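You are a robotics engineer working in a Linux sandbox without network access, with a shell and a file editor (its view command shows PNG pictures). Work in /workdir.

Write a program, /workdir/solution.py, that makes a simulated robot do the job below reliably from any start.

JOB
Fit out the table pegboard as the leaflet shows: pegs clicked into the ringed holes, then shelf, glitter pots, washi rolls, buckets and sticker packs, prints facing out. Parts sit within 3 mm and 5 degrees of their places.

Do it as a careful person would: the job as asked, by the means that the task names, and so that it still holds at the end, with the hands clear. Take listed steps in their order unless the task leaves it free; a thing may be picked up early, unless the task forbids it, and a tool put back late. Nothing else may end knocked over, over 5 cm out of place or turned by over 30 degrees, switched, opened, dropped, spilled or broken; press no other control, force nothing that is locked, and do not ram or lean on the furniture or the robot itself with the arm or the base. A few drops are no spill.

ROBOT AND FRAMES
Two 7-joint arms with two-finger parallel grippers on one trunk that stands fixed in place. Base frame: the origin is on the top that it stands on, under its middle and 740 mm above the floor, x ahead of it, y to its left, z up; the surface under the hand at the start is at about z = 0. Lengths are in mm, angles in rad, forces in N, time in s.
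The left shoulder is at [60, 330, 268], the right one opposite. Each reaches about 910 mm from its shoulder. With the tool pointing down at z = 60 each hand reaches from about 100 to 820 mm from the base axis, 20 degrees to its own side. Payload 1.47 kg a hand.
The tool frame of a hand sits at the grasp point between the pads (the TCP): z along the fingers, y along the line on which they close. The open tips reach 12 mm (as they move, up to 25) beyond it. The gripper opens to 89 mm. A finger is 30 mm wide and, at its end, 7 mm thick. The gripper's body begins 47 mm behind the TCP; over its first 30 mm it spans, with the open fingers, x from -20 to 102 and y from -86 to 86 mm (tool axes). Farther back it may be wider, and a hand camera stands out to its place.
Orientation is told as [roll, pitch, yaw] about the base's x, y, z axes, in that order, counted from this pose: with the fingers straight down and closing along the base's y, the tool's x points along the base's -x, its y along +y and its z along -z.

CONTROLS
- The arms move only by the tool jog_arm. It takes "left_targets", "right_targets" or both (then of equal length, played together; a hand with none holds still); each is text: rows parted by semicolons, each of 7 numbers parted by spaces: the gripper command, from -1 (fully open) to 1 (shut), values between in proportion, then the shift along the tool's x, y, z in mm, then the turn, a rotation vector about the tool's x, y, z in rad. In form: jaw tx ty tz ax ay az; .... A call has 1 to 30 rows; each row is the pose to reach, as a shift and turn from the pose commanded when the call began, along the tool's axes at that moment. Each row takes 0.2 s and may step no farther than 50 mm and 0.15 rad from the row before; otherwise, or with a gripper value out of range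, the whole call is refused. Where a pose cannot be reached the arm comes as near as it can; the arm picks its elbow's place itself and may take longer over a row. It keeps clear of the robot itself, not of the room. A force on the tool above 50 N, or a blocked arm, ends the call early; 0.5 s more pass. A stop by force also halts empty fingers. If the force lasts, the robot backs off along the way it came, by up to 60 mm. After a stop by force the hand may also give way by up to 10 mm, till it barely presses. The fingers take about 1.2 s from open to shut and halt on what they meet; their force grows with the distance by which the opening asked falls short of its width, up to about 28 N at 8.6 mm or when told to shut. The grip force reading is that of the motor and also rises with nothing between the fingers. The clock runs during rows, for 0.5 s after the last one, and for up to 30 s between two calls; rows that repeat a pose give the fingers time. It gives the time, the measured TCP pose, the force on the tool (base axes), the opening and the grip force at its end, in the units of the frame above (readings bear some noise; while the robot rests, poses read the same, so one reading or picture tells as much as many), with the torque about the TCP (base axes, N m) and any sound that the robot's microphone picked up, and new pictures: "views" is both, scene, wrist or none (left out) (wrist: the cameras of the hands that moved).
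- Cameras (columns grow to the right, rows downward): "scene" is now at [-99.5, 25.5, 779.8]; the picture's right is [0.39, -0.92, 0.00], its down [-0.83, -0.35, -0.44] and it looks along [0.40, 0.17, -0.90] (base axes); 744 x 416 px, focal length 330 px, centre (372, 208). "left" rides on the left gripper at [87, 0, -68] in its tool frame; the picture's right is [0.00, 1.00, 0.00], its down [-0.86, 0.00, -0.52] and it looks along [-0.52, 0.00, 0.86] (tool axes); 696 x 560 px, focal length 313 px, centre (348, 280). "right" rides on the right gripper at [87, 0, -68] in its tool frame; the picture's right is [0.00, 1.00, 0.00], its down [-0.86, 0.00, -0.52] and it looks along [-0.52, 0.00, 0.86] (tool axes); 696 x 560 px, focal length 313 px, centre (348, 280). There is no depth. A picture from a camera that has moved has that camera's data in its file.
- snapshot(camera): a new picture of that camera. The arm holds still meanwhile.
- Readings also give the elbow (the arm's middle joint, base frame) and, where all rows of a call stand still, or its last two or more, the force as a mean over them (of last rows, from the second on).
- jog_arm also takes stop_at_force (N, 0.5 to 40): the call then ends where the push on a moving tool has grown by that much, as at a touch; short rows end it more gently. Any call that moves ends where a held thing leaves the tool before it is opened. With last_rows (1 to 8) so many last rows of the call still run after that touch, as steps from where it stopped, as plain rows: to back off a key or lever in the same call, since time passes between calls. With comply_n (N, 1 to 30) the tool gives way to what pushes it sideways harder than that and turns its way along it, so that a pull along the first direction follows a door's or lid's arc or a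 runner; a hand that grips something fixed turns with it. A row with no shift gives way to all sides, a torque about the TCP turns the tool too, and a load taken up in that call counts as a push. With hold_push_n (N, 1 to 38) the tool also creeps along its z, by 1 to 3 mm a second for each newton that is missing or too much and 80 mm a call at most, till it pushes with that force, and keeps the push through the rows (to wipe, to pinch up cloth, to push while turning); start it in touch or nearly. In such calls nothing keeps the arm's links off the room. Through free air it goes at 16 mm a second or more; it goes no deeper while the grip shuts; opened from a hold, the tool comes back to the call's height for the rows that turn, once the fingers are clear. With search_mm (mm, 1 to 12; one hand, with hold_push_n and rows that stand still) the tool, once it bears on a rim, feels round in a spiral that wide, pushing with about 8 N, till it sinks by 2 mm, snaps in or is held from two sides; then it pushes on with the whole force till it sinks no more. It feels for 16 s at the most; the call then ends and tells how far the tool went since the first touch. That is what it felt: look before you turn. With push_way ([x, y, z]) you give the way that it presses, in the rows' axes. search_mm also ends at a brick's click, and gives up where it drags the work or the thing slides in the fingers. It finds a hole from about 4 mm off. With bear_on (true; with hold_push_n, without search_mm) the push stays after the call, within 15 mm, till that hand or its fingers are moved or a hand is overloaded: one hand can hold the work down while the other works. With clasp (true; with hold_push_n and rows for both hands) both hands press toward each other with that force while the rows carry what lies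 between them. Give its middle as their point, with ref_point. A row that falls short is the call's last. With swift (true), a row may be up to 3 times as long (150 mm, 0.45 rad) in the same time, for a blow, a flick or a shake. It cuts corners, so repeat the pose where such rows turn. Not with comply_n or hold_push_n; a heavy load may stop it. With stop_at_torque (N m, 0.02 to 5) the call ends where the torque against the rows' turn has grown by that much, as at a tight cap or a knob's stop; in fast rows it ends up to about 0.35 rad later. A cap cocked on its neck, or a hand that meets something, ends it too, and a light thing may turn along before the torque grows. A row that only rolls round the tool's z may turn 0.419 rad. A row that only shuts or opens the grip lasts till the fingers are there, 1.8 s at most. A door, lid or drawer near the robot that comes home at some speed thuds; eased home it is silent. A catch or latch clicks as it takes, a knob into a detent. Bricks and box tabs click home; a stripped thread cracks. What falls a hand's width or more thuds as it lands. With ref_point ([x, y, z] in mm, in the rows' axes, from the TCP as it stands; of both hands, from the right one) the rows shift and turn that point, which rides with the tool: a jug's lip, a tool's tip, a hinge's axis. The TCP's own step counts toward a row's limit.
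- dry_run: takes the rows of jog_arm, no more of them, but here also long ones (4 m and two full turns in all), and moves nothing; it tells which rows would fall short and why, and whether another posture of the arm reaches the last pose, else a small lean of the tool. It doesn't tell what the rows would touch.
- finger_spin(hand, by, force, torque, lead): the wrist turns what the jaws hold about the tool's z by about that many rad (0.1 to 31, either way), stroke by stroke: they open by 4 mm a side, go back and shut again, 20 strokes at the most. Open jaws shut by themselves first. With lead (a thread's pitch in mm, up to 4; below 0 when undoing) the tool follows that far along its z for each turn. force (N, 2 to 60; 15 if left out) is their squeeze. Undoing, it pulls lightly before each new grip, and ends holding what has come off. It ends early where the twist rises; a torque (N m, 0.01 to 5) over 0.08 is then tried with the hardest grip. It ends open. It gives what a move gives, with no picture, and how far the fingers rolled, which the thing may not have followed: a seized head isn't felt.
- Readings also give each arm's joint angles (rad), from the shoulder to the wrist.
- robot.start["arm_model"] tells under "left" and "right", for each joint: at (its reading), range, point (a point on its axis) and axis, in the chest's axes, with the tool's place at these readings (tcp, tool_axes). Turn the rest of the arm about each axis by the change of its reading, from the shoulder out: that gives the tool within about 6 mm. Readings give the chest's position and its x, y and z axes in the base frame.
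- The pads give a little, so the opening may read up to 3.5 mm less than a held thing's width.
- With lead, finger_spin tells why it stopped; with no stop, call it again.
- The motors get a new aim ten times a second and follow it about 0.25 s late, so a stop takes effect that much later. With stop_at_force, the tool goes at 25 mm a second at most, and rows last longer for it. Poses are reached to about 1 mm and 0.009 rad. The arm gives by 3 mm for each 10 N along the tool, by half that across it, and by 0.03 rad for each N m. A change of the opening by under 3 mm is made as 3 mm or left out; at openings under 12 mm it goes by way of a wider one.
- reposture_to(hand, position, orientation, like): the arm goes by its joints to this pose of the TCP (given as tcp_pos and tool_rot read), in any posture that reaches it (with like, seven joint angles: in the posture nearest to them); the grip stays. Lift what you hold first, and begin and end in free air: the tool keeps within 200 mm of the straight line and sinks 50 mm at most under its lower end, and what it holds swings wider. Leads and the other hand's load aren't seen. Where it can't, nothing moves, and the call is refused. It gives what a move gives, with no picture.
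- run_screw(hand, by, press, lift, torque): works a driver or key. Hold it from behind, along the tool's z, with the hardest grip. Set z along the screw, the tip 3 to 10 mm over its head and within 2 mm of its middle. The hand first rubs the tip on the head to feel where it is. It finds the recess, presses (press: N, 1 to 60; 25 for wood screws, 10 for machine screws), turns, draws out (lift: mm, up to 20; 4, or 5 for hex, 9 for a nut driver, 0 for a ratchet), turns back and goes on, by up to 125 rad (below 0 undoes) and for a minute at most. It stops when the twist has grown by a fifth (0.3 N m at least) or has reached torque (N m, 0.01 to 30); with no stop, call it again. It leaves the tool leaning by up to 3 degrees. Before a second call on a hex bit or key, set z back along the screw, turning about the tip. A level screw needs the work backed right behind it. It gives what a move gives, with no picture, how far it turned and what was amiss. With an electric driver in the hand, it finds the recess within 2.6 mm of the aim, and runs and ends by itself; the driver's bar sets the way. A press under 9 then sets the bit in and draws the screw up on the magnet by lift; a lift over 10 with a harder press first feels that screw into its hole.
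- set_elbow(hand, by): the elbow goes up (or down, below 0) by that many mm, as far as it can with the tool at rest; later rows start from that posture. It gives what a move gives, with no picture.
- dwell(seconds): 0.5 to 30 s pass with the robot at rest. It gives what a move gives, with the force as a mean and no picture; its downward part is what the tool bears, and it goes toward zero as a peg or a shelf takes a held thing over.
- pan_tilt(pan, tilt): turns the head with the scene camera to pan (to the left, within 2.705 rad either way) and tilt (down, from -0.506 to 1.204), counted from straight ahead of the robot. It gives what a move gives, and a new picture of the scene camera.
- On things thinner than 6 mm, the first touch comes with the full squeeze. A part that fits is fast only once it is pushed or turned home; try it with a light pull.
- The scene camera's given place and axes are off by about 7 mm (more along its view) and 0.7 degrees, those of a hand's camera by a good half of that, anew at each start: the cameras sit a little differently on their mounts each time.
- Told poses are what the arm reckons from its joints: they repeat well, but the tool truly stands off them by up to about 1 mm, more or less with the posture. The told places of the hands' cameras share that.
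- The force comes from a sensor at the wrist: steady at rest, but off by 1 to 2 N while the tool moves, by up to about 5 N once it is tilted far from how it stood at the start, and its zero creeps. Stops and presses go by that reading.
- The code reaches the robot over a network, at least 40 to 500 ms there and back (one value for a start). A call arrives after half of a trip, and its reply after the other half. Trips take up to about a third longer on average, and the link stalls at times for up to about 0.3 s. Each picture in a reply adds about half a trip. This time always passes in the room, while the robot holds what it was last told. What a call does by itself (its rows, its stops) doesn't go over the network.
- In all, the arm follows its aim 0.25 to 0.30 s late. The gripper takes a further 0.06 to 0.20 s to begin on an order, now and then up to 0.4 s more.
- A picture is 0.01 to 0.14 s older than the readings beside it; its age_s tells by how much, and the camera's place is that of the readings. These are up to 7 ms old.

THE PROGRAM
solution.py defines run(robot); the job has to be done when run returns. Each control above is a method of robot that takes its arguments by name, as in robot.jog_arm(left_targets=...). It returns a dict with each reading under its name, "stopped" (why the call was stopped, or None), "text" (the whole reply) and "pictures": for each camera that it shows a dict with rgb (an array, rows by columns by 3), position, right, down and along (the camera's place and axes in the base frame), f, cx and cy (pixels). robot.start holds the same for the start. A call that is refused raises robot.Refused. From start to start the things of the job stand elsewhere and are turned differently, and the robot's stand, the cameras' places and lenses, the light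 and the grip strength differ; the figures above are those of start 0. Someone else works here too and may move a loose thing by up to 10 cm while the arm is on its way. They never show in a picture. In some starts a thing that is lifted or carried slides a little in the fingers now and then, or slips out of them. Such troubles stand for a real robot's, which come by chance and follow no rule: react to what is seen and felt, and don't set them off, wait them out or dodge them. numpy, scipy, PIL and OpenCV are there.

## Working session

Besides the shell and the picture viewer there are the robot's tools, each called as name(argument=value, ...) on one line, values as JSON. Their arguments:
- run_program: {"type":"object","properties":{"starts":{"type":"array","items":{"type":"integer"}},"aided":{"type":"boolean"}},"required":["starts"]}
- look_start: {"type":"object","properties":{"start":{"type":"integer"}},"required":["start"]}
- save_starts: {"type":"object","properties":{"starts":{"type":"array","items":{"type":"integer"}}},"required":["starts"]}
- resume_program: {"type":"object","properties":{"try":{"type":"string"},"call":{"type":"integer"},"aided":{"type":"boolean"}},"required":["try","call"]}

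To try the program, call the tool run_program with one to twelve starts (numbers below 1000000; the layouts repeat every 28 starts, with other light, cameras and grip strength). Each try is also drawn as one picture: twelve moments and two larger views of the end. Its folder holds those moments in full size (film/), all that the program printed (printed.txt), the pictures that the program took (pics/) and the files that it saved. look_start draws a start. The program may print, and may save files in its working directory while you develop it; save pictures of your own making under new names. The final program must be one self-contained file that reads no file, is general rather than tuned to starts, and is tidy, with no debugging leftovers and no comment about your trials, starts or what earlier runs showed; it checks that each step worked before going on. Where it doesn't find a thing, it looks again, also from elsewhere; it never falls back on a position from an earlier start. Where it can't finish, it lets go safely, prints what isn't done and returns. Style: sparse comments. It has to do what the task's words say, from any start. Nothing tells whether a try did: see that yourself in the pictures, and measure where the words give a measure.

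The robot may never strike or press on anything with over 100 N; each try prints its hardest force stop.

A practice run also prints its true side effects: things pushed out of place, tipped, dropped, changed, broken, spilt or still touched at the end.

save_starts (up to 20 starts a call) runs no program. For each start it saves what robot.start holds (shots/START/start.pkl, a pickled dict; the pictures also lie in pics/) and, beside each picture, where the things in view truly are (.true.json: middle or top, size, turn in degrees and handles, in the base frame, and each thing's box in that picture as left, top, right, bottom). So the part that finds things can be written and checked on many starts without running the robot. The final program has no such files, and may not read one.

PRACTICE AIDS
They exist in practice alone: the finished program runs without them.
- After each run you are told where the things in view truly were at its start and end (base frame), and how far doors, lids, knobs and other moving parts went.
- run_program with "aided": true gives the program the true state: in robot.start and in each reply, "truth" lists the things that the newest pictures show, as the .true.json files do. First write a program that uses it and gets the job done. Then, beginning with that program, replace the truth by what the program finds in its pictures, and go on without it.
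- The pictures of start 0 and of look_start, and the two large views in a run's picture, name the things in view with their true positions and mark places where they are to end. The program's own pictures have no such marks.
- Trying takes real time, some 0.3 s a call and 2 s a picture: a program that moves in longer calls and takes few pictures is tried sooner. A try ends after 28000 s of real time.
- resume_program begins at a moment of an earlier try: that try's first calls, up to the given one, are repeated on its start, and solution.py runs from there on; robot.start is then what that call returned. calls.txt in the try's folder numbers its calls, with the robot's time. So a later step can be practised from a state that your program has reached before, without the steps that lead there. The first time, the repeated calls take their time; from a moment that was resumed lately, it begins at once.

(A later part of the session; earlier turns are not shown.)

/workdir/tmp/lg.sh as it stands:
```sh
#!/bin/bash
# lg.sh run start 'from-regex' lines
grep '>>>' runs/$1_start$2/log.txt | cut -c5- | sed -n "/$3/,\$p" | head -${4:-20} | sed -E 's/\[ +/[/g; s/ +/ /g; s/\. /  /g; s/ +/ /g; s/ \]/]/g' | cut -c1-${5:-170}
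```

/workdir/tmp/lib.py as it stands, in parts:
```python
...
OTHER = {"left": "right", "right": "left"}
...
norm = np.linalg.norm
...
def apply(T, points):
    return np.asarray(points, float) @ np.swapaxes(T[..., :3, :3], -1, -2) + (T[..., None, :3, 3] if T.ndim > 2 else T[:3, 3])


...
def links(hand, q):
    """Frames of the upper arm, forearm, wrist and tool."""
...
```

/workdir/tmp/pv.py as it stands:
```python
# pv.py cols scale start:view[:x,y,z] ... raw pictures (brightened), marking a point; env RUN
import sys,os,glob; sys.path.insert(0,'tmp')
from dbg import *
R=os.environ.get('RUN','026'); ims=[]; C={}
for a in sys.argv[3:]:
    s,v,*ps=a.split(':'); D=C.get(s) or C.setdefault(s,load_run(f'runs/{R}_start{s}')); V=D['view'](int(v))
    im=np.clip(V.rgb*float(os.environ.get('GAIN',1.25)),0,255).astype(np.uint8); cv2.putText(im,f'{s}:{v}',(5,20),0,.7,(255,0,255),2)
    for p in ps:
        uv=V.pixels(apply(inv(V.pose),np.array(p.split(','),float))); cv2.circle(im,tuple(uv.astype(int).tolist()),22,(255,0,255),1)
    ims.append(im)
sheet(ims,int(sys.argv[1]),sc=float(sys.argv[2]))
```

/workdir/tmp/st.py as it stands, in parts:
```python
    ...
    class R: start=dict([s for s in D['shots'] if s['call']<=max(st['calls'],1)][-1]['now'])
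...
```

```bash
cd /workdir; cat > tmp/a3.py <<'E'
from st import *
import re,glob
def segd(a,b,c,d):
    s=np.linspace(0,1,60); P=a+(b-a)*s[:,None]; Q=c+(d-c)*s[:,None]
    D=norm(P[:,None]-Q,axis=2); i,j=np.unravel_index(D.argmin(),D.shape); return D.min(),s[i],s[j]
def chain(h,q):
    F=links(h,np.array(q)); P=F[:,:3,3]
    e2=apply(F[1],[-77.5,0,0]); fl=apply(F[3],[0,0,-150]); w2=apply(F[2],[-76,0,0])
    return dict(up=(P[0],P[1]),fo=(P[1],P[2]),fo2=(e2,P[2]),wr=(P[2],w2),ha=(w2,P[3]))
names=['up','fo','wr','ha']
rows=[];free=[]
for f in sorted(glob.glob('runs/02[3-8]_*/log.txt')):
    q={}
    for l in open(f):
        if not l.startswith('#'): continue
        for m in re.finditer(r' ([lr]):\[.*?\] F\[.*?\] w[\d.-]+ q(\[.*?\])',l): q['left' if m[1]=='l' else 'right']=eval(m[2]); h='left' if m[1]=='l' else 'right'
        if len(q)==2 and ' q[' in l:
            if norm(links('left',np.array(q['left']))[1:,None,:3,3]-links('right',np.array(q['right']))[:,:3,3],axis=2).min()>330: continue
            a,b=chain(h,q[h]),chain(OTHER[h],q[OTHER[h]])
            ds=sorted((round(segd(*a[m],*b[n])[0]),m,n,np.round(segd(*a[m],*b[n])[1:],1).tolist()) for m in names for n in names)
            (rows if 'meet the other' in l else free).append((f[5:17],l.split()[0],h,ds))
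last=None
for r in rows:
    if r[3][0]!=last: print(*r[:3],r[3][:3])
    last=r[3][0]
print('free minima')
for m in names:
    for n in names:
        v=sorted((d[0],r[0],r[1]) for r in free for d in r[3] if d[1:3]==(m,n))
        print(m,n,[x[0] for x in v[:60:6]])
E
OMP_NUM_THREADS=1 timeout 560 python tmp/a3.py
```

```text
025_start100 #664 right [(218, 'ha', 'fo', [0.5, 0.3]), (227, 'ha', 'up', [0.1, 1.0]), (228, 'wr', 'fo', [1.0, 0.1])]
025_start98/ #728 right [(227, 'ha', 'fo', [0.7, 0.5]), (246, 'ha', 'up', [0.2, 1.0]), (248, 'wr', 'fo', [0.8, 0.1])]
026_start115 #840 right [(125, 'ha', 'fo', [0.9, 1.0]), (125, 'ha', 'wr', [0.9, 0.0]), (134, 'ha', 'ha', [1.0, 0.3])]
027_start155 #1127 left [(83, 'ha', 'ha', [0.4, 1.0]), (108, 'wr', 'ha', [0.3, 1.0]), (110, 'fo', 'ha', [1.0, 0.9])]
027_start161 #761 left [(73, 'ha', 'ha', [0.0, 1.0]), (73, 'wr', 'ha', [1.0, 1.0]), (107, 'fo', 'ha', [1.0, 1.0])]
027_start165 #806 right [(176, 'ha', 'fo', [0.4, 0.5]), (184, 'fo', 'fo', [0.7, 0.6]), (190, 'wr', 'fo', [0.5, 0.3])]
028_start169 #815 right [(231, 'ha', 'fo', [0.3, 0.1]), (232, 'ha', 'up', [0.1, 1.0]), (234, 'wr', 'fo', [1.0, 0.0])]
028_start169 #835 right [(232, 'ha', 'fo', [0.2, 0.1]), (232, 'ha', 'up', [0.2, 1.0]), (235, 'wr', 'fo', [1.0, 0.0])]
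028_start169 #836 right [(231, 'ha', 'fo', [0.2, 0.1]), (232, 'ha', 'up', [0.2, 1.0]), (234, 'wr', 'fo', [1.0, 0.0])]
028_start169 #858 right [(168, 'ha', 'fo', [0.4, 0.5]), (188, 'ha', 'ha', [1.0, 0.8]), (188, 'wr', 'fo', [1.0, 0.3])]
028_start169 #860 right [(184, 'ha', 'fo', [0.3, 0.3]), (190, 'wr', 'fo', [1.0, 0.2]), (198, 'ha', 'up', [0.0, 1.0])]
028_start169 #862 right [(183, 'ha', 'fo', [0.3, 0.3]), (190, 'wr', 'fo', [1.0, 0.2]), (198, 'ha', 'up', [0.0, 1.0])]
028_start171 #506 right [(226, 'ha', 'fo', [0.5, 0.3]), (232, 'ha', 'up', [0.1, 1.0]), (233, 'wr', 'fo', [0.6, 0.1])]
028_start182 #500 right [(240, 'ha', 'fo', [0.7, 0.4]), (253, 'ha', 'up', [0.3, 1.0]), (262, 'wr', 'fo', [1.0, 0.0])]
028_start182 #501 right [(239, 'ha', 'fo', [0.7, 0.4]), (253, 'ha', 'up', [0.3, 1.0]), (262, 'wr', 'fo', [1.0, 0.0])]
028_start182 #510 right [(228, 'ha', 'fo', [0.4, 0.3]), (231, 'ha', 'ha', [1.0, 1.0]), (237, 'ha', 'up', [0.1, 1.0])]
028_start182 #514 right [(215, 'ha', 'ha', [1.0, 1.0]), (216, 'ha', 'fo', [0.4, 0.3]), (225, 'wr', 'fo', [1.0, 0.1])]
028_start182 #526 right [(213, 'ha', 'ha', [1.0, 1.0]), (216, 'ha', 'fo', [0.4, 0.3]), (223, 'wr', 'fo', [1.0, 0.1])]
028_start182 #544 right [(240, 'ha', 'fo', [0.5, 0.2]), (245, 'ha', 'up', [0.3, 1.0]), (257, 'wr', 'fo', [1.0, 0.0])]
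028_start182 #571 right [(206, 'ha', 'fo', [0.6, 0.5]), (225, 'ha', 'ha', [1.0, 0.8]), (242, 'wr', 'fo', [1.0, 0.3])]
028_start182 #572 right [(205, 'ha', 'fo', [0.6, 0.5]), (226, 'ha', 'ha', [1.0, 0.8]), (242, 'wr', 'fo', [1.0, 0.3])]
free minima
up up [267, 326, 328, 336, 338, 341, 343, 348, 352, 357]
up fo [163, 189, 204, 207, 214, 220, 220, 224, 226, 228]
up wr [146, 169, 173, 180, 181, 184, 188, 192, 197, 198]
up ha [146, 170, 173, 180, 182, 185, 189, 191, 196, 198]
fo up [205, 212, 214, 217, 219, 223, 224, 226, 227, 229]
fo fo [137, 154, 161, 172, 174, 177, 181, 184, 185, 185]
fo wr [127, 131, 134, 142, 143, 147, 151, 163, 168, 168]
fo ha [107, 122, 127, 131, 131, 134, 138, 138, 141, 142]
wr up [178, 187, 191, 194, 195, 196, 198, 198, 199, 200]
wr fo [121, 130, 135, 148, 156, 164, 166, 169, 172, 175]
wr wr [148, 159, 169, 181, 191, 200, 208, 208, 210, 211]
wr ha [73, 114, 127, 131, 133, 134, 138, 139, 142, 143]
ha up [178, 186, 190, 191, 191, 194, 194, 195, 197, 198]
ha fo [120, 128, 131, 133, 137, 141, 142, 148, 152, 156]
ha wr [117, 124, 132, 138, 141, 142, 150, 155, 158, 161]
ha ha [27, 51, 54, 54, 56, 57, 57, 58, 58, 58]
```

```bash
cd /workdir; cat > tmp/a3.py <<'E'
from st import *
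import re,glob
def pts(h,q):
    F=links(h,np.array(q)); P=F[...,:3,3]; ap=lambda T,p:apply(T,[p])[:,0]
    return dict(sh=P[0],el=P[1],e0=ap(F[0],[0,0,293]),e2=ap(F[1],[-77.5,0,0]),mid=ap(F[1],[-77.5,0,170]),wr=P[2],w2=ap(F[2],[-76,0,0]),fl=ap(F[3],[0,0,-150]),tcp=P[3],cam=ap(F[3],[92,0,-78]),hb=ap(F[3],[0,0,-80]))
def segd(a,b,c,d):
    best=np.full(len(a),1e9)
    for s in np.linspace(0,1,13):
        p=a+(b-a)*s; u=d-c; t=np.clip(((p-c)*u).sum(1)/((u*u).sum(1)+1e-9),0,1); best=np.minimum(best,norm(p-c-u*t[:,None],axis=1))
    return best
L=[];R=[];H=[];ref=[];tag=[]
for f in sorted(glob.glob('runs/02[3-8]_*/log.txt')):
    q={}
    for l in open(f):
        if not l.startswith('#'): continue
        for m in re.finditer(r' ([lr]):\[.*?\] F\[.*?\] w[\d.-]+ q(\[.*?\])',l): h='left' if m[1]=='l' else 'right'; q[h]=eval(m[2])
        if len(q)==2 and ' q[' in l: L.append(q['left']);R.append(q['right']);H.append(h=='left');ref.append('meet the other' in l);tag.append(f[5:17]+l.split()[0])
H=np.array(H);ref=np.array(ref);a,b=pts('left',L),pts('right',R)
me={k:np.where(H[:,None],a[k],b[k]) for k in a}; ot={k:np.where(H[:,None],b[k],a[k]) for k in a}
segs=[(k,k) for k in a]+[('sh','el'),('el','wr'),('sh','wr'),('wr','tcp'),('el','tcp'),('sh','tcp'),('fl','tcp'),('wr','cam'),('el','fl')]
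out=[]
idx=np.flatnonzero(ref); idx=[i for i in idx if tag[i][:3] in ('028','025')]
for s in segs:
    for t in segs:
        d=segd(me[s[0]],me[s[1]],ot[t[0]],ot[t[1]]); r=d[idx]
        out.append(((d[~ref]<np.median(r)).sum(),s,t,np.percentile(r,[0,25,50,75,100]).round(),np.sort(d[~ref])[[0,3,10]].round()))
for o in sorted(out,key=lambda o:o[0])[:10]: print(o)
last=None
for i in np.flatnonzero(ref):
    v=(me['tcp'][i].round(),me['cam'][i].round(),me['wr'][i].round(),me['el'][i].round(),'|',ot['el'][i].round(),ot['wr'][i].round(),ot['tcp'][i].round())
    if last is None or norm(last-v[0])>15: print(tag[i],*v)
    last=v[0]
E
OMP_NUM_THREADS=1 timeout 560 python tmp/a3.py
```

```text
(np.int64(0), ('sh', 'sh'), ('sh', 'sh'), array([660., 660., 660., 660., 660.]), array([660., 660., 660.]))
(np.int64(0), ('cam', 'cam'), ('el', 'el'), array([181., 193., 199., 202., 205.]), array([200., 201., 209.]))
(np.int64(2), ('cam', 'cam'), ('e2', 'e2'), array([130., 144., 154., 169., 175.]), array([141., 158., 170.]))
(np.int64(2), ('wr', 'cam'), ('el', 'el'), array([181., 189., 192., 193., 201.]), array([186., 196., 201.]))
(np.int64(3), ('wr', 'cam'), ('e2', 'e2'), array([119., 127., 129., 134., 152.]), array([110., 132., 146.]))
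(np.int64(6), ('cam', 'cam'), ('e0', 'e0'), array([227., 240., 244., 245., 250.]), array([225., 233., 250.]))
(np.int64(10), ('hb', 'hb'), ('e2', 'e2'), array([199., 206., 208., 216., 219.]), array([159., 173., 212.]))
(np.int64(12), ('fl', 'fl'), ('e2', 'e2'), array([156., 167., 172., 181., 188.]), array([148., 154., 170.]))
(np.int64(12), ('fl', 'tcp'), ('e2', 'e2'), array([156., 167., 172., 181., 188.]), array([148., 154., 170.]))
(np.int64(13), ('wr', 'cam'), ('e0', 'e0'), array([227., 238., 240., 243., 249.]), array([212., 225., 237.]))
025_start100#664 [439. 251. 360.] [334. 267. 418.] [338. 108. 550.] [ 168. -197.  511.] | [179. 296. 539.] [234. 217. 201.] [456. 304. 100.]
025_start98/#728 [435. 196. 368.] [331. 210. 427.] [332.  52. 556.] [ 144. -244.  540.] | [163. 250. 535.] [235. 168. 201.] [457. 254. 100.]
026_start115#840 [382. 243. 504.] [341. 320. 587.] [214. 135. 667.] [ 128. -166.  507.] | [-34. 224. 530.] [302. 159. 452.] [506. 258. 329.]
027_start155#1127 [483. 128. 210.] [471.  22. 266.] [398. 145. 453.] [188. 417. 522.] | [   1. -301.  558.] [179. -12. 469.] [370. 116. 350.]
027_start161#761 [483. -15. 110.] [467.  77. 186.] [421.  61. 349.] [287. 367. 457.] | [  -7. -364.  556.] [136. -56. 467.] [359. -26. 340.]
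027_start165#806 [417. 116. 342.] [344. 200. 390.] [341. 103. 588.] [ 195. -205.  502.] | [193. 269. 527.] [248. -22. 340.] [420.  23. 153.]
028_start169#815 [472. 153. 320.] [373. 182. 383.] [382.  19. 522.] [ 216. -290.  518.] | [219. 225. 497.] [223. 138. 157.] [453. 231.  88.]
028_start169#835 [490. 174. 337.] [385. 196. 392.] [376.  32. 520.] [ 176. -257.  532.] | [228. 237. 495.] [224. 139. 158.] [455. 232.  88.]
028_start169#858 [430. 174. 276.] [378. 219. 375.] [311.  -3. 421.] [ 124. -270.  552.] | [220. 242. 503.] [231. 136. 168.] [458. 232.  92.]
028_start169#860 [451. 190. 289.] [368. 235. 364.] [336.  31. 458.] [ 153. -256.  541.] | [220. 242. 503.] [231. 136. 168.] [458. 232.  92.]
028_start171#506 [435. 247. 376.] [331. 262. 435.] [335. 104. 567.] [ 162. -197.  514.] | [161. 266. 541.] [236. 213. 202.] [456. 303. 101.]
028_start182#500 [455.  98. 344.] [357. 126. 408.] [356. -13. 555.] [ 138. -289.  552.] | [209. 210. 496.] [228.  89. 167.] [456. 182.  92.]
028_start182#510 [467. 133. 316.] [362. 150. 373.] [356.  -2. 507.] [ 147. -281.  548.] | [210. 208. 494.] [227.  84. 166.] [454. 179.  90.]
028_start182#514 [459. 152. 304.] [355. 167. 363.] [356.  10. 494.] [ 158. -276.  544.] | [210. 208. 494.] [227.  84. 166.] [454. 179.  90.]
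028_start182#544 [476. 131. 354.] [373. 151. 413.] [365.  -3. 545.] [ 151. -282.  547.] | [223. 217. 490.] [225.  86. 164.] [454. 179.  90.]
028_start182#571 [438. 109. 308.] [370. 145. 401.] [335. -85. 444.] [ 160. -372.  545.] | [203. 204. 496.] [229.  88. 166.] [458. 182.  91.]
```

```bash
cd /workdir; for s in 169 171 174 182 185 188 190 193 195; do echo "== $s"; grep '>>>' runs/028_start$s/log.txt | grep -E '!trouble|DROP' | sed -E 's/>>> +//; s/[0-9.-]+/N/g' | cut -c1-110 | sort | uniq -c | sort -rn; done; tmp/lg.sh 028 169 'pick shelf' 75 190
```

```text
== 169
     12 !trouble the right arm did not get through (None) expect
      4 !trouble the left arm did not get through (stopped in row N (left hand): the held thing left the tool; the com
      4 !trouble the arm can't follow fail
      1 DROP shelf #N at [N  N N] hung False
      1 DROP peg N #N at [N N N] hung False
      1 !trouble the fingers missed it fail
      1 !trouble it was not where it had been pick
== 171
      1 !trouble the right arm did not get through (None) expect
      1 !trouble no clear way for the arm route
== 174
      7 !trouble the hole was not found back_out
      4 !trouble the arm can't follow fail
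      2 !trouble reposture_to was refused: it found no way there; nothing moved call
      1 !trouble the right hand touched something glide
      1 !trouble the right hand touched something fail
      1 !trouble no clear way for the arm route
      1 !trouble it was not where it had been pick
== 182
     13 !trouble the right arm did not get through (None) expect
      8 !trouble the recess was not found back_out
      3 !trouble the hands can't get at it advance
      2 !trouble the left arm did not get through (stopped in row N (left hand): the arm was blocked (forearm on somet
      2 !trouble the arm can't follow fail
      1 !trouble no place to look from look
== 185
      6 !trouble the arm can't follow fail
== 188
== 190
      3 !trouble reposture_to was refused: it found no way there; nothing moved call
      1 !trouble no place to look from look
      1 !trouble no clear way for the arm route
== 193
      3 !trouble no clear way for the arm route
      1 !trouble the arm can't follow fail
      1 !trouble no place to look from look
== 195
      1 !trouble no place to look from look
pick shelf t860 #342 left cost 4.0 g11
 confirm v49l,50l True L0.88 moved [-0.5 -0 0] est-true [-0.6 0.3 -0.3] yaw -168 tilt 2
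 hand_over t907 #361 cost 6.8
 connect left leeway 0 ok False cpu 2
 measure v51l,52r L0.74 slide [11.2 0 4.5 0.3 6.9 -0] arm [0 0 0.] w 54.0 est-true [0.9 0.4 0.2] yaw 0 tilt 7
 place t962 #381 cost 2.2
 measure v53r,54l L0.55 slide [2.5 -0.3 -1.3 -0.1 16.2 -0.1] arm [0 0 0.] w 14.8 est-true [16.3 58.7 0.3] yaw -107 tilt 0
 place t1013 #405 cost 1.0
 measure v55r,56l L0.51 slide [1 -0.1 2.3 -0.5 3.3 0.1] arm [0 0 0.] w 14.8 est-true [2.1 61.3 0] yaw -90 tilt 1
 check shelf v57r,58l False L0.28 done False off [0.1 -0 -0 -0 0 -0] est-true [95.2 162.7 237.9] yaw -54 tilt 180
mend shelf t1053 #425 right cost 1.4 g35
 check shelf v59r,60l False L0.28 done False off [0.1 -0 -0.1 -0 -0 0] est-true [95.2 162.7 237.9] yaw -54 tilt 180
 SEEK shelf #433 fallen True near [543.24 270.71 249.92]
 find gold pot v61l,62l True L0.78 [503 282.9 22 0.3 -0 0.4] was [500 266 22.] est-true [0 0.9 -0] yaw -157 tilt 0
 review gold pot v61l,62l moved [3 17 0.] est-true [0 0.9 -0] yaw -157 tilt 0
 search [477 279.] v61l,62l 0.52 [482 372 32.] est-true [34.4 264.5 20.4] yaw -54 tilt 180
 search [417 187.] v61l,62l 0.66 [448 109 11.] est-true [0.2 1.5 -0.5] yaw -54 tilt 180
 search [513 63.] v61l,62l 0.57 [449 113 16.] est-true [0.9 4.5 4.2] yaw -54 tilt 180
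 search [513 295.] v61l,62l 0.54 [490 381 15.] est-true [41.6 272.9 2.7] yaw -54 tilt 180
 search [477 123.] v61l,62l,63l 0.66 [448 109 11.] est-true [0.2 1.5 -0.6] yaw -54 tilt 180
 search [513 299.] v61l,62l,63l 0.45 [526 297 76.] est-true [78.1 188.9 63.6] yaw -54 tilt 180
 search [701 403.] v61l,62l,63l 0.36 [670 573 105.] est-true [222.4 465.1 93.1] yaw -54 tilt 180
 search [448 109.] v64l,65l 0.64 [446 113 15.] est-true [-2.1 4.9 3.4] yaw -54 tilt 180
 verify 0.64 [445.9 112.9 15.4 -151.5 77.2 2.5]
 hunt cpu 65 t 123 found True
pick shelf t1195 #458 left cost 3.3 g21
 confirm v66l,67l True L0.58 moved [-1.1 1 -3.9] est-true [-3.2 5.9 -0.5] yaw -54 tilt 180
 hand_over t1247 #474 cost 6.0
 !trouble the left arm did not get through (stopped in row 12 (left hand): the held thing left the tool; the commanded pose is now the measured one) expect
 !trouble the left arm did not get through (stopped in row 12 (left hand): the held thing left the tool; the commanded pose is now the measured one) fail
 DROP shelf #477 at [327 89 219.] hung False
 SEEK shelf #477 fallen True near [327.09 88.72 218.82]
 search [325 91.] v68l,69l 0.74 [356 118 12.] est-true [0.9 0.3 -0.2] yaw 172 tilt 180
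 search [277 143.] v68l,69l 0.74 [356 118 12.] est-true [0.9 0.3 -0.2] yaw 172 tilt 180
 search [441 127.] v68l,69l 0.74 [356 118 12.] est-true [1 0.2 -0.3] yaw 172 tilt 180
 search [385 143.] v68l,69l 0.74 [356 118 12.] est-true [0.9 0.3 -0.3] yaw 172 tilt 180
 search [356 118.] v70l,71l 0.73 [356 118 12.] est-true [0.7 0.3 -0.3] yaw 172 tilt 180
 verify 0.73 [355.7 118.4 11.5 -179.6 12.2 -0]
 hunt cpu 36 t 56 found True
pick shelf t1309 #490 left cost 2.7 g26
 confirm v72l,73l True L0.76 moved [0.8 0.1 -0] est-true [1.6 0.4 -0.5] yaw 172 tilt 180
 hand_over t1346 #505 cost 6.2
 measure v74l,75r L0.68 slide [-4.2 -0.1 -0.1 0.5 0.2 0.2] arm [0 0 0.] w 54.0 est-true [5.5 1 0.1] yaw 180 tilt 90
 place t1388 #521 cost 1.5
 measure v76r,77l L0.64 slide [4.5 -0.5 -1.8 -0.3 -0 -0] arm [-0.2 0.3 0.3] w 14.8 est-true [-0.3 1.5 0.6] yaw -90 tilt 0
 check shelf v78r,79l True L0.81 done True off [-0.2 -0.6 -0.9 0 0.4 -0.5] est-true [-0.1 1.1 0.1] yaw -91 tilt 0
pick gold pot t1439 #544 left cost 5.7 g2
 confirm v80l,81l True L0.70 moved [1.4 -0.5 0] est-true [1.4 0.4 -0] yaw -157 tilt 0
 place t1498 #563 cost 2.4
 measure v82l,83r L0.67 slide [-1 0.1 0.9 0.1 0.1 -0] arm [0 -0.4 -0.3] w 29.5 est-true [1.9 -0.1 0.5] yaw -167 tilt 1
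 peck 1 [0 0.2 -0.9] [-2.3 -0.1 -1.6]
 check gold pot v84l,85r True L0.46 done True off [-2.1 0.5 -0.8 -0.1 -0.7 -0] est-true [-0.5 0.4 -0] yaw -165 tilt 1
pick pink pot t1555 #589 left cost 2.2 g3
 confirm v86l,87l True L0.90 moved [-0.2 0 0] est-true [-0.1 0.7 0.3] yaw 90 tilt 0
 !trouble the fingers missed it fail
pick pink pot t1596 #605 left cost 2.1 g1
 confirm v88l,89l False L0.04 moved [0 0 0.] est-true [94.9 -16.3 0.3] yaw 87 tilt 0
 SEEK pink pot #614 fallen False near [334.91 325.7 28.26]
 search [333 327.] v90l,91l 0.58 [242 343 27.] est-true [2.1 0.8 -0.9] yaw 87 tilt 0
 search [241 343.] v90l,91l 0.87 [240 343 29.] est-true [-0.3 1 0.8] yaw 87 tilt 0
 search [241 287.] v90l,91l 0.86 [240 343 29.] est-true [-0.3 1 0.7] yaw 87 tilt 0
 search [240 343.] v92l,93l 0.82 [240 343 29.] est-true [0.1 0.7 0.6] yaw 87 tilt 0
 verify 0.82 [239.9 342.7 28 -0 -0 35]
 hunt cpu 13 t 34 found True
 !trouble it was not where it had been pick
pick pink pot t1649 #628 left cost 3.3 g0
 confirm v94l,95l True L0.63 moved [-1.2 0.7 0] est-true [-1.3 1.3 0] yaw 87 tilt 0
 place t1676 #642 cost 1.9
 measure v96l,97r L0.76 slide [-0.3 0.6 -0.7 -0.1 0.2 0] arm [0.2 -0.1 0.5] w 29.5 est-true [1.3 1.6 0.3] yaw -69 tilt 0
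 peck 1 [0.3 -0.2 -0] [-3.2 0.3 -2.1]
 check pink pot v98l,99r True L0.51 done True off [-2.5 -1.2 -0.6 0.4 -0.4 0] est-true [-0.7 1.1 -0.2] yaw -68 tilt 2
pick blue pot t1733 #665 left cost 2.8 g0
 confirm v100l,101l True L0.74 moved [1.2 0.8 0] est-true [0.9 1.7 -0.1] yaw -141 tilt 0
 place t1775 #682 cost 1.7
 measure v102l,103r L0.76 slide [-0.2 0.2 -0.9 0 -0.6 -0] arm [-0.1 -0.1 0.3] w 29.2 est-true [0.8 0.5 0.4] yaw 160 tilt 0
```

```bash
cd /workdir; sed -n '/^def retrace/,/^def [a-z]*(/p' parts/50_sight.py; sed -n '/^def relocate/,/^def [a-z]*(/p' parts/50_sight.py; grep -A60 '>>>  hand_over t907' runs/028_start169/log.txt | grep -v 'dwell\|snapshot' | cut -c1-170 | head -32; RUN=028 OMP_NUM_THREADS=1 timeout 200 python tmp/pv.py 2 0.7 169:51 169:52 169:53 169:54
```

```text
def retrace(kind, colour, pose, views, spreads, axes, solids):
    """The pose of a thing that may have moved by any of the spreads; the farther, the better the views must bear it out."""
    random, poses = np.random.default_rng(0), []
    for sigma in spreads:
        seeds = jitter(pose[None], sigma, 1200, random, axes)
        for start in (pose, *seeds[np.argsort(-likeness(kind, colour, seeds, views))[:3]]):
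            poses.append(kind.aligned(fit(kind, pose, views, sigma, axes, (2, 1.2, 0.8, 0.8), solids, start), pose))

    def merit(T):
        colours = 0.3 + 0.7 * colour_scores(kind, colour, T[None], views, solids).mean()
        distance, angle = gap(T, pose)
        return np.sqrt(colours * outline_score(kind, T[None], views, solids)[0]) - (0.015 if len(views) > 1 else 0.045) * np.log1p((distance ** 2 + (angle / DEG) ** 2) / 2.25)

    best = max(poses, key=merit)
    return swivelled(kind, best, views, solids, 12) if merit(best) > 0.38 else pose


def spread_over(xs, ys, zs, yaws, rest=np.eye(4)):
    grid = np.array(list(itertools.product(xs, ys, zs)), float).reshape(-1, 3)
    poses = np.tile(np.array([turn(Z * yaw) @ rest for yaw in yaws]), (len(grid), 1, 1))
    poses[:, :3, 3] += np.repeat(grid, len(yaws), 0)
    return poses



def relocate(shape, colour, pose, views, sigma, axes=np.eye(4), solids=(), count=900):
    """(likeness, pose) of a thing that is thought to be at pose, give or take sigma."""
    seeds = jitter(pose[None], np.array(sigma), count, np.random.default_rng(0), axes)
    starts = seeds[np.argsort(-likeness(shape, colour, seeds, views))[:4]]
    poses = np.array([fit(shape, pose, views, sigma, axes, reaches, solids, start)
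                      for start, reaches in [(pose, (4, 2.5, 1.5, 0.8, 0.8))] + [(T, (2, 1.2, 0.8, 0.8)) for T in starts]])
    scores = [likeness(shape, colour, T[None], views, True, solids)[0] for T in poses]
    return max(scores), swivelled(shape, poses[np.argmax(scores)], views, solids)


def retrace(kind, colour, pose, views, spreads, axes, solids):
>>>  hand_over t907 #361 cost 6.8
>>>   connect left leeway 0 ok False cpu 2
#362 jog_arm {'left_targets': 14} t=913.8 [] l:[412.5, 534.6, 106.5] F[-1.9, 0.1, -0.8] w54.0 q[1.056, 0.52, -1.538, 2.375, -2.67, -0.26, 1.199]
#363 reposture_to {'hand': 'left', 'position': [412.36957547024974, 534.845439860884, 106.29434832215219], 'orientation': [-0.516698785205131, -0.37643963121188007, 2.071
#364 jog_arm {'left_targets': 7} t=917.9 [] l:[473.7, 557.3, 139.1] F[-2.6, 0.5, -0.7] w54.0 q[1.154, 0.771, -1.566, 2.386, -2.344, -0.023, 0.51]
#365 reposture_to {'hand': 'left', 'position': [473.84418359766534, 557.1072092666026, 138.3766431637295], 'orientation': [-0.4853736632846172, -0.9065053683506985, 1.643
#366 jog_arm {'left_targets': 7} t=921.9 [] l:[493.4, 568.0, 189.8] F[-2.6, 1.0, -1.2] w54.0 q[1.279, 1.002, -1.618, 2.464, -1.773, 0.169, -0.428]
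#367 reposture_to {'hand': 'left', 'position': [493.7069935205965, 567.6438734134863, 190.2622733751565], 'orientation': [0.7345319549773023, -1.2344776140058196, 0.38157
#368 jog_arm {'left_targets': 24} t=929.3 [] l:[307.5, 366.7, 305.0] F[2.4, 1.2, 0.7] w54.0 q[1.567, 0.543, -1.587, 2.002, -0.182, 2.054, -2.215]
#369 reposture_to {'hand': 'left', 'position': [307.9783433966416, 365.5609635824252, 303.77607179715585], 'orientation': [1.115889455923149, -0.1426806890068586, 1.14485
#370 jog_arm {'left_targets': 18} t=935.9 [] l:[327.0, 0.5, 260.8] F[0.1, -0.1, -1.4] w54.0 q[1.272, -0.183, -0.356, 2.131, -0.07, 1.185, -2.199]
#371 jog_arm {'right_targets': 1} t=937.8 [] r:[172.0, -733.5, 456.7] F[-0.3, -0.8, -0.7] w33.8 q[-1.517, -0.15, 0.185, 1.546, 0.033, 1.703, -2.229]
#372 jog_arm {'right_targets': 30} t=944.9 [] r:[398.0, -101.5, 241.5] F[2.4, 0.5, 0.4] w33.8 q[-0.805, 0.307, 0.794, 2.323, 1.164, 1.595, -0.935]
>>>   measure v51l,52r L0.74 slide [11.2  0.   4.5  0.3  6.9 -0. ] arm [0. 0. 0.] w 54.0 est-true [0.9 0.4 0.2] yaw 0 tilt 7
#377 jog_arm {'right_targets': 8, 'stop_at_force': 6.0} t=954.3 [] r:[363.7, -32.4, 237.3] F[2.4, 0.6, 0.4] w33.8 q[-0.703, 0.257, 0.878, 2.431, 1.353, 1.508, -0.885]
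#378 jog_arm {'right_targets': 2, 'stop_at_force': 6.0} t=955.6 [] r:[362.6, -29.4, 238.3] F[2.3, 0.6, 0.4] w33.8 q[-0.7, 0.264, 0.881, 2.433, 1.361, 1.506, -0.895]
#379 jog_arm {'right_targets': 3} t=957.8 [] r:[362.6, -29.5, 238.1] F[2.2, 0.5, 0.5] w14.8 q[-0.7, 0.262, 0.881, 2.433, 1.361, 1.506, -0.894]
#380 jog_arm {'left_targets': 3} t=959.7 [] l:[327.1, 0.5, 261.3] F[0.1, -0.2, -0.6] w69.5 q[1.272, -0.185, -0.354, 2.131, -0.072, 1.183, -2.196]
#381 jog_arm {'left_targets': 5} t=961.6 [] l:[326.8, -0.1, 331.0] F[0.2, -0.7, -1.2] w69.5 q[1.332, -0.206, -0.391, 1.946, -0.082, 1.382, -2.183]
>>>  place t962 #381 cost 2.2
#382 jog_arm {'left_targets': 23} t=967.3 [] l:[322.7, 660.1, 437.8] F[-0.3, -0.5, -0.4] w69.5 q[0.499, -0.433, -1.028, 1.599, -0.391, 1.73, -1.857]
#383 reposture_to {'hand': 'left', 'position': [323.4031698624793, 660.3637570597726, 435.55837894374577], 'orientation': [-0.02832881045539859, -0.024218445787950627, 1.
#384 jog_arm {'left_targets': 8} t=972.4 [] l:[171.5, 732.6, 456.8] F[0.0, -0.1, -0.6] w69.5 q[-0.916, -0.164, -0.333, 1.553, -0.051, 1.7, -2.135]
#385 jog_arm {'right_targets': 30} t=980.7 [] r:[396.4, -117.2, 197.8] F[-0.7, -1.5, -2.3] w14.8 q[-0.281, 0.304, 1.201, 1.991, -0.63, 1.604, -1.929]
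#386 jog_arm {'right_targets': 9} t=983.4 [] r:[366.3, -5.7, 195.4] F[-2.0, 1.1, -0.5] w14.8 q[-0.105, 0.175, 1.36, 2.26, -1.11, 1.333, -1.988]
#387 reposture_to {'hand': 'right', 'position': [366.2396170300193, -6.184665752062955, 194.89349595399344], 'orientation': [-0.8585678477366947, -0.3339338293288643, 0.8
#388 jog_arm {'right_targets': 15} t=988.8 [] r:[363.1, 176.9, 335.7] F[-0.8, 3.4, 1.0] w14.8 q[0.012, 0.272, 1.33, 2.349, -2.419, 1.4, -1.899]
#389 reposture_to {'hand': 'right', 'position': [363.84478267582926, 176.76656913880893, 335.09099652742833], 'orientation': [-1.7596319672934264, -0.35099754541919803, 2
#390 jog_arm {'right_targets': 2} t=991.4 [] r:[355.2, 188.6, 323.6] F[-0.6, 3.6, 1.2] w14.8 q[-0.026, 0.403, 1.375, 2.367, -2.553, 1.438, -1.986]
#391 reposture_to {'hand': 'right', 'position': [354.7894316469932, 188.49276932357344, 323.82001532489505], 'orientation': [-1.761791259167711, -0.29427673856172354, 2.2
#392 jog_arm {'right_targets': 2} t=993.9 [] r:[353.3, 187.4, 315.9] F[-0.8, 3.5, 1.4] w14.8 q[-0.002, 0.391, 1.344, 2.379, -2.56, 1.438, -1.969]
#393 reposture_to {'hand': 'right', 'position': [352.79698743709343, 187.25149988488755, 316.20902355041915], 'orientation': [-1.7527881946000898, -0.2913040772902258, 2.
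```

View /workdir/tmp/m0.png

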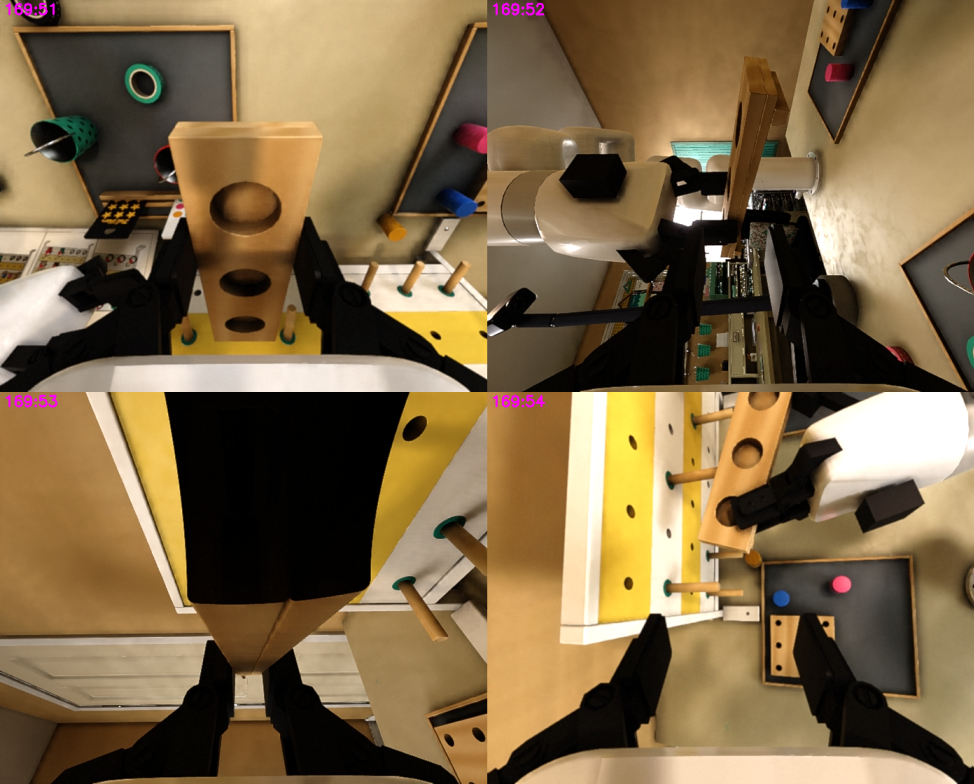

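```bash
cd /workdir; tmp/lg.sh 028 169 'pick blue pot t1733' 200 150 | grep -v 'search\|did not get through (None)\|confirm\|connect' | sed -n '4,75p'
```

```text
 peck 1 [0.4 -0.4 0.3] [-3.1 0.2 -1.7]
 check blue pot v104l,105r True L0.51 done True off [-1.6 -1.2 -0.4 -0.1 -0.1 0] est-true [-0.7 0.8 0.7] yaw 160 tilt 2
pick black roll t1850 #711 right cost 11.8 g2
 place t1894 #729 cost 5.0
 measure v108r,109l L0.79 slide [1.6 0.1 0.4 0 0.3 0] arm [0 0 0.] w 43.6 est-true [0.9 1.5 -0.1] yaw 89 tilt 90
 check black roll v110r,111l True L0.80 done True off [-0.2 0.8 -0.5 -0 -1.6 -2] est-true [0.3 0.6 0.2] yaw 88 tilt 91
pick pink roll t1969 #763 left cost 4.3 g4
 place t2014 #779 cost 2.7
 measure v114l,115r L0.77 slide [0.7 0.2 -0.3 -0 -0.1 -0] arm [0 0 0.] w 43.9 est-true [-0.3 -0.2 0.9] yaw -90 tilt 90
 check pink roll v116l,117r True L0.75 done False off [2.4 -0.6 -1.2 -0 -1.6 -1.2] est-true [-0 1.1 0.5] yaw -92 tilt 91
mend pink roll t2070 #805 left cost 1.9 g4
 check pink roll v118l True L0.86 done False off [3.3 -0.6 -1.2 -0 -1.5 -1.2] est-true [0.9 1.2 0.5] yaw -92 tilt 91
mend pink roll t2107 #819 left cost 2.0 g4
 check pink roll v119l True L0.85 done False off [3.4 -0.6 -1.2 -0 -1.5 -1.1] est-true [0.9 1.1 0.5] yaw -92 tilt 91
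 measure v120l,121r L0.73 slide [1 -0.1 -0.6 -0 -0.2 -0] arm [0 0 0.] w 43.6 est-true [0.1 -0.1 0.1] yaw -92 tilt 91
 check pink roll v122l True L0.86 done True off [2.5 -0.5 -1.2 0 -0.4 0.7] est-true [-0 1.2 0.6] yaw -91 tilt 91
pick teal roll t2219 #863 left cost 2.8 g3
 place t2284 #883 cost 1.4
 measure v125l,126r L0.76 slide [-0.4 -0 -3.7 0 -1.7 -0] arm [-0 -1 0.5] w 42.5 est-true [0.5 1.9 0] yaw 92 tilt 90
 check teal roll v127l,128r True L0.78 done True off [-1 -1.1 -0.8 0 -0.9 0.2] est-true [0.6 0.6 1] yaw 90 tilt 90
pick teal bucket t2333 #905 left cost 7.8 g39
 place t2377 #924 cost 3.3
 measure v131l,132r L0.71 slide [0.4 0.4 0 0.1 0.4 -0.7] arm [0.3 0.2 -0.2] w 49.7 est-true [0.3 -0.1 0.9] yaw -90 tilt 0
 check teal bucket v133l,134r True L0.77 done True off [0.1 0.2 0.2 0.7 0.1 -0.3] est-true [-0 0.9 0.8] yaw -90 tilt 1
pick red bucket t2423 #948 left cost 5.0 g27
 place t2455 #959 cost 2.4
 measure v136l,137r L0.74 slide [0.5 -0 -1.7 0.6 -1.7 -0.4] arm [0 0 0.] w 50.0 est-true [0.5 0.5 1.6] yaw -89 tilt 1
 check red bucket v138l,139r True L0.74 done True off [0.6 -0.2 -0.7 -1.3 -0.3 1] est-true [0.7 1.5 0.8] yaw -89 tilt 1
pick star pack t2492 #978 right cost 2.7 g0
 place t2537 #997 cost 2.4
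 measure v142r,143l L0.78 slide [-0.9 0 2 -0.1 0.6 -0.4] arm [0.2 0.8 0.4] w 4.0 est-true [-0.2 1 1.1] yaw -90 tilt 12
 check star pack v144r,145l True L0.80 done False off [2.2 0.4 -0.2 1.4 -1.2 -0.9] est-true [0.7 1.1 0.8] yaw -91 tilt 2
mend star pack t2580 #1018 right cost 1.4 g0
 check star pack v146r,147l True L0.80 done False off [2.1 0.3 -0.2 2.1 -1.2 -0.9] est-true [0.6 1 0.9] yaw -91 tilt 2
 measure v148r,149l L0.81 slide [-0.4 -0.3 -0.8 -0.3 -0.7 -0.6] arm [0 0 0.] w 4.0 est-true [-0 0.9 1] yaw -91 tilt 14
 check star pack v150r,151l True L0.79 done True off [1.9 0.6 -0.3 -0.3 -1.4 -1] est-true [0.4 1.4 0.7] yaw -91 tilt 1
pick dot pack t2638 #1049 right cost 3.5 g9
 place t2679 #1067 cost 1.6
 measure v154r,155l L0.78 slide [-1.3 0.3 -0.3 0.2 -0.5 0.1] arm [-0 1.4 0.4] w 4.0 est-true [0.8 0.4 0.7] yaw -90 tilt 12
 check dot pack v156r,157l True L0.79 done True off [1.3 -1.3 0.8 -0.8 -1.3 0.1] est-true [0.9 0.5 1.8] yaw -90 tilt 1
inspect t2731 #1090
 check shelf v158l,159l True L0.61 done True off [-2 -0.5 -1.1 0.2 -1.2 -0.7] est-true [0 1.2 1] yaw -91 tilt 2
 check gold pot v158l,159l True L0.44 done True off [-0 0.5 -0.4 0 -0.7 -0] est-true [0.1 0.6 0.3] yaw -165 tilt 2
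 check pink pot v158l,159l True L0.45 done True off [-1.4 -0.4 -0.2 0.3 -0.2 0] est-true [-0.9 1.8 1.3] yaw -68 tilt 2
 check blue pot v158l,159l True L0.48 done True off [-0.6 -0.3 -0.3 0.3 0.3 0] est-true [0.2 1.9 1] yaw 160 tilt 2
 check black roll v158l,159l True L0.74 done True off [0.6 0.9 -0.4 0 0.4 -2.1] est-true [1.1 0.7 0.4] yaw 88 tilt 91
 check pink roll v158l,159l True L0.76 done True off [2.2 -0.3 -0.6 -0 0 -0.1] est-true [-0.2 1.5 1.2] yaw -91 tilt 91
 check teal roll v158l,159l True L0.80 done True off [-0.9 -1.1 -0.3 0 0.7 -0.3] est-true [0.7 0.6 1.4] yaw 90 tilt 90
 check teal bucket v160l,161l True L0.73 done True off [0.3 -0.3 0.6 0.7 0.5 3.1] est-true [0.2 0.4 1.1] yaw -90 tilt 1
 check red bucket v160l,161l True L0.69 done True off [1.6 -0.8 -0.9 -0.9 0.3 2.1] est-true [1.6 1 0.6] yaw -89 tilt 1
 check star pack v160l,161l True L0.85 done False off [3.8 0.5 -0.3 -0.6 -1.3 0.5] est-true [2.3 1.3 0.7] yaw -91 tilt 1
 check dot pack v160l,161l True L0.82 done True off [0.2 -1.3 0.5 -1.2 0 0.4] est-true [-0.2 0.4 1.5] yaw -90 tilt 1
mend star pack t2788 #1108 left cost 2.3 g0
 check star pack v162l,163r True L0.79 done True off [1.8 0.4 -0.6 -0.5 -1.3 -1.3] est-true [0.4 1.2 0.4] yaw -91 tilt 1
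END 2836.1 cpu 308 rss 407 board [575.2 130.8 100.5] []
```

```bash
cd /workdir; tmp/lg.sh 028 174 'survey' 200 150 | grep -B6 -A3 'hole was not' | head -70
```

```text
 seat 1 [0.2 -1.2 0.3] [-0.8 0.3 -0.3]
pick peg 4 t266 #106 left cost 3.0 g0
 confirm v17l True L0.63 moved [0.5 -0.2 -0.1] -
 place t290 #117 cost 1.5
 slid v18l False L0.64 arm [-0.1 0.2 -0.2] -
 measure v19l,20r L0.52 slide [-7.3 0.3 -7.2 -0.2 7.1 0.1] arm [-0.1 0.3 0.1] w 12.0 -
 !trouble the hole was not found back_out
 place t324 #132 cost 0.8
 measure v21l,22r L0.68 slide [5.7 -0.1 8.9 0 -3.1 -0] arm [-0.1 0.3 -0.2] w 12.0 -
 measure v23l,24r L0.50 slide [-6.1 0.1 -11.6 -0 2.3 -0] arm [-0 0.2 0.1] w 12.0 -
 !trouble the hole was not found back_out
 place t358 #149 cost 0.8
 measure v25l,26r L0.70 slide [6.3 0.2 11.3 -0.2 -0.5 0.1] arm [-0.2 0 0.1] w 12.0 -
 place t375 #156 cost 0.6
 measure v27l,28r L0.67 slide [0.3 -0.1 0.3 0 -0 -0] arm [-0.1 0.1 0.1] w 12.0 -
 measure v29l,30r L0.46 slide [-4.3 0.1 -8.9 0 0.5 -0] arm [-0.2 0 0.3] w 12.0 -
 !trouble the hole was not found back_out
 place t409 #173 cost 0.6
 measure v31l,32r L0.65 slide [4.3 -0.2 8.8 0.1 1 -0] arm [-0 -0 -0.1] w 12.0 -
 seat 1 [-0.5 -1.6 -0.4] [-1 0.3 0]
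pick peg 5 t438 #185 left cost 3.2 g0
 confirm v33l True L0.68 moved [-0.1 0.2 -0.2] est-true [-0.3 0.3 -0.5] yaw 85 tilt 0
 place t466 #196 cost 1.7
 slid v34l False L0.56 arm [-0.2 -0.2 0.3] est-true [-0.6 0.8 -0.3] yaw -91 tilt 90
 measure v35l,36r L0.47 slide [-5.6 0.1 -8.9 -0 3.2 0] arm [-0 -0.3 -0.2] w 12.0 est-true [-11.5 -0.6 -0.4] yaw -87 tilt 91
 !trouble the hole was not found back_out
 place t496 #210 cost 1.0
 measure v37l,38r L0.67 slide [5.9 0 9.1 -0.1 -1 0.1] arm [-0.3 0 0.2] w 12.0 est-true [-0.1 -0.2 -0.1] yaw -90 tilt 90
 measure v39l,40r L0.44 slide [-4.3 0.2 -8.5 -0.2 -0.8 0.1] arm [0.1 -0.2 0.1] w 12.0 est-true [-10.4 0.4 0.4] yaw -87 tilt 91
 !trouble the hole was not found back_out
 place t528 #227 cost 0.7
 measure v41l,42r L0.69 slide [4.7 -0.1 9.1 0 2.1 -0] arm [-0.1 0 0.3] w 12.0 est-true [-0.3 -0.3 0.1] yaw -87 tilt 91
 measure v43l,44r L0.42 slide [-6.3 -0.1 -10.2 0.2 3.2 -0.1] arm [-0.1 -0.2 -0.1] w 12.0 est-true [-11.6 -0.6 -0.5] yaw -87 tilt 91
 !trouble the hole was not found back_out
 place t560 #244 cost 1.1
 measure v45l,46r L0.65 slide [6.6 0.2 9.7 -0.1 -2.4 0.1] arm [-0.2 0.2 0] w 12.0 est-true [0.6 0.2 0.3] yaw -91 tilt 89
 place t579 #253 cost 0.6
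 measure v47l,48r L0.62 slide [0.1 -0.1 -0.7 0 0.5 -0] arm [-0.1 0.3 0.1] w 12.0 est-true [-0 0.1 0.1] yaw -88 tilt 90
 measure v49l,50r L0.50 slide [-6.6 0.1 -8.9 0.1 4 -0.1] arm [-0.2 0.3 0.2] w 12.0 est-true [-10.6 -1.1 -0.8] yaw -86 tilt 92
 !trouble the hole was not found back_out
 place t612 #270 cost 0.6
 measure v51l,52r L0.66 slide [6 -0.1 9.8 0.1 -1.5 -0.1] arm [-0.3 0.2 0.1] w 12.0 est-true [0.8 -0.3 0.3] yaw -92 tilt 89
 measure v53l,54r L0.41 slide [0.9 0 0.1 0 0.2 -0] arm [-0.2 0.4 0.2] w 12.0 est-true [0.4 -0.7 0.3] yaw -87 tilt 91
```

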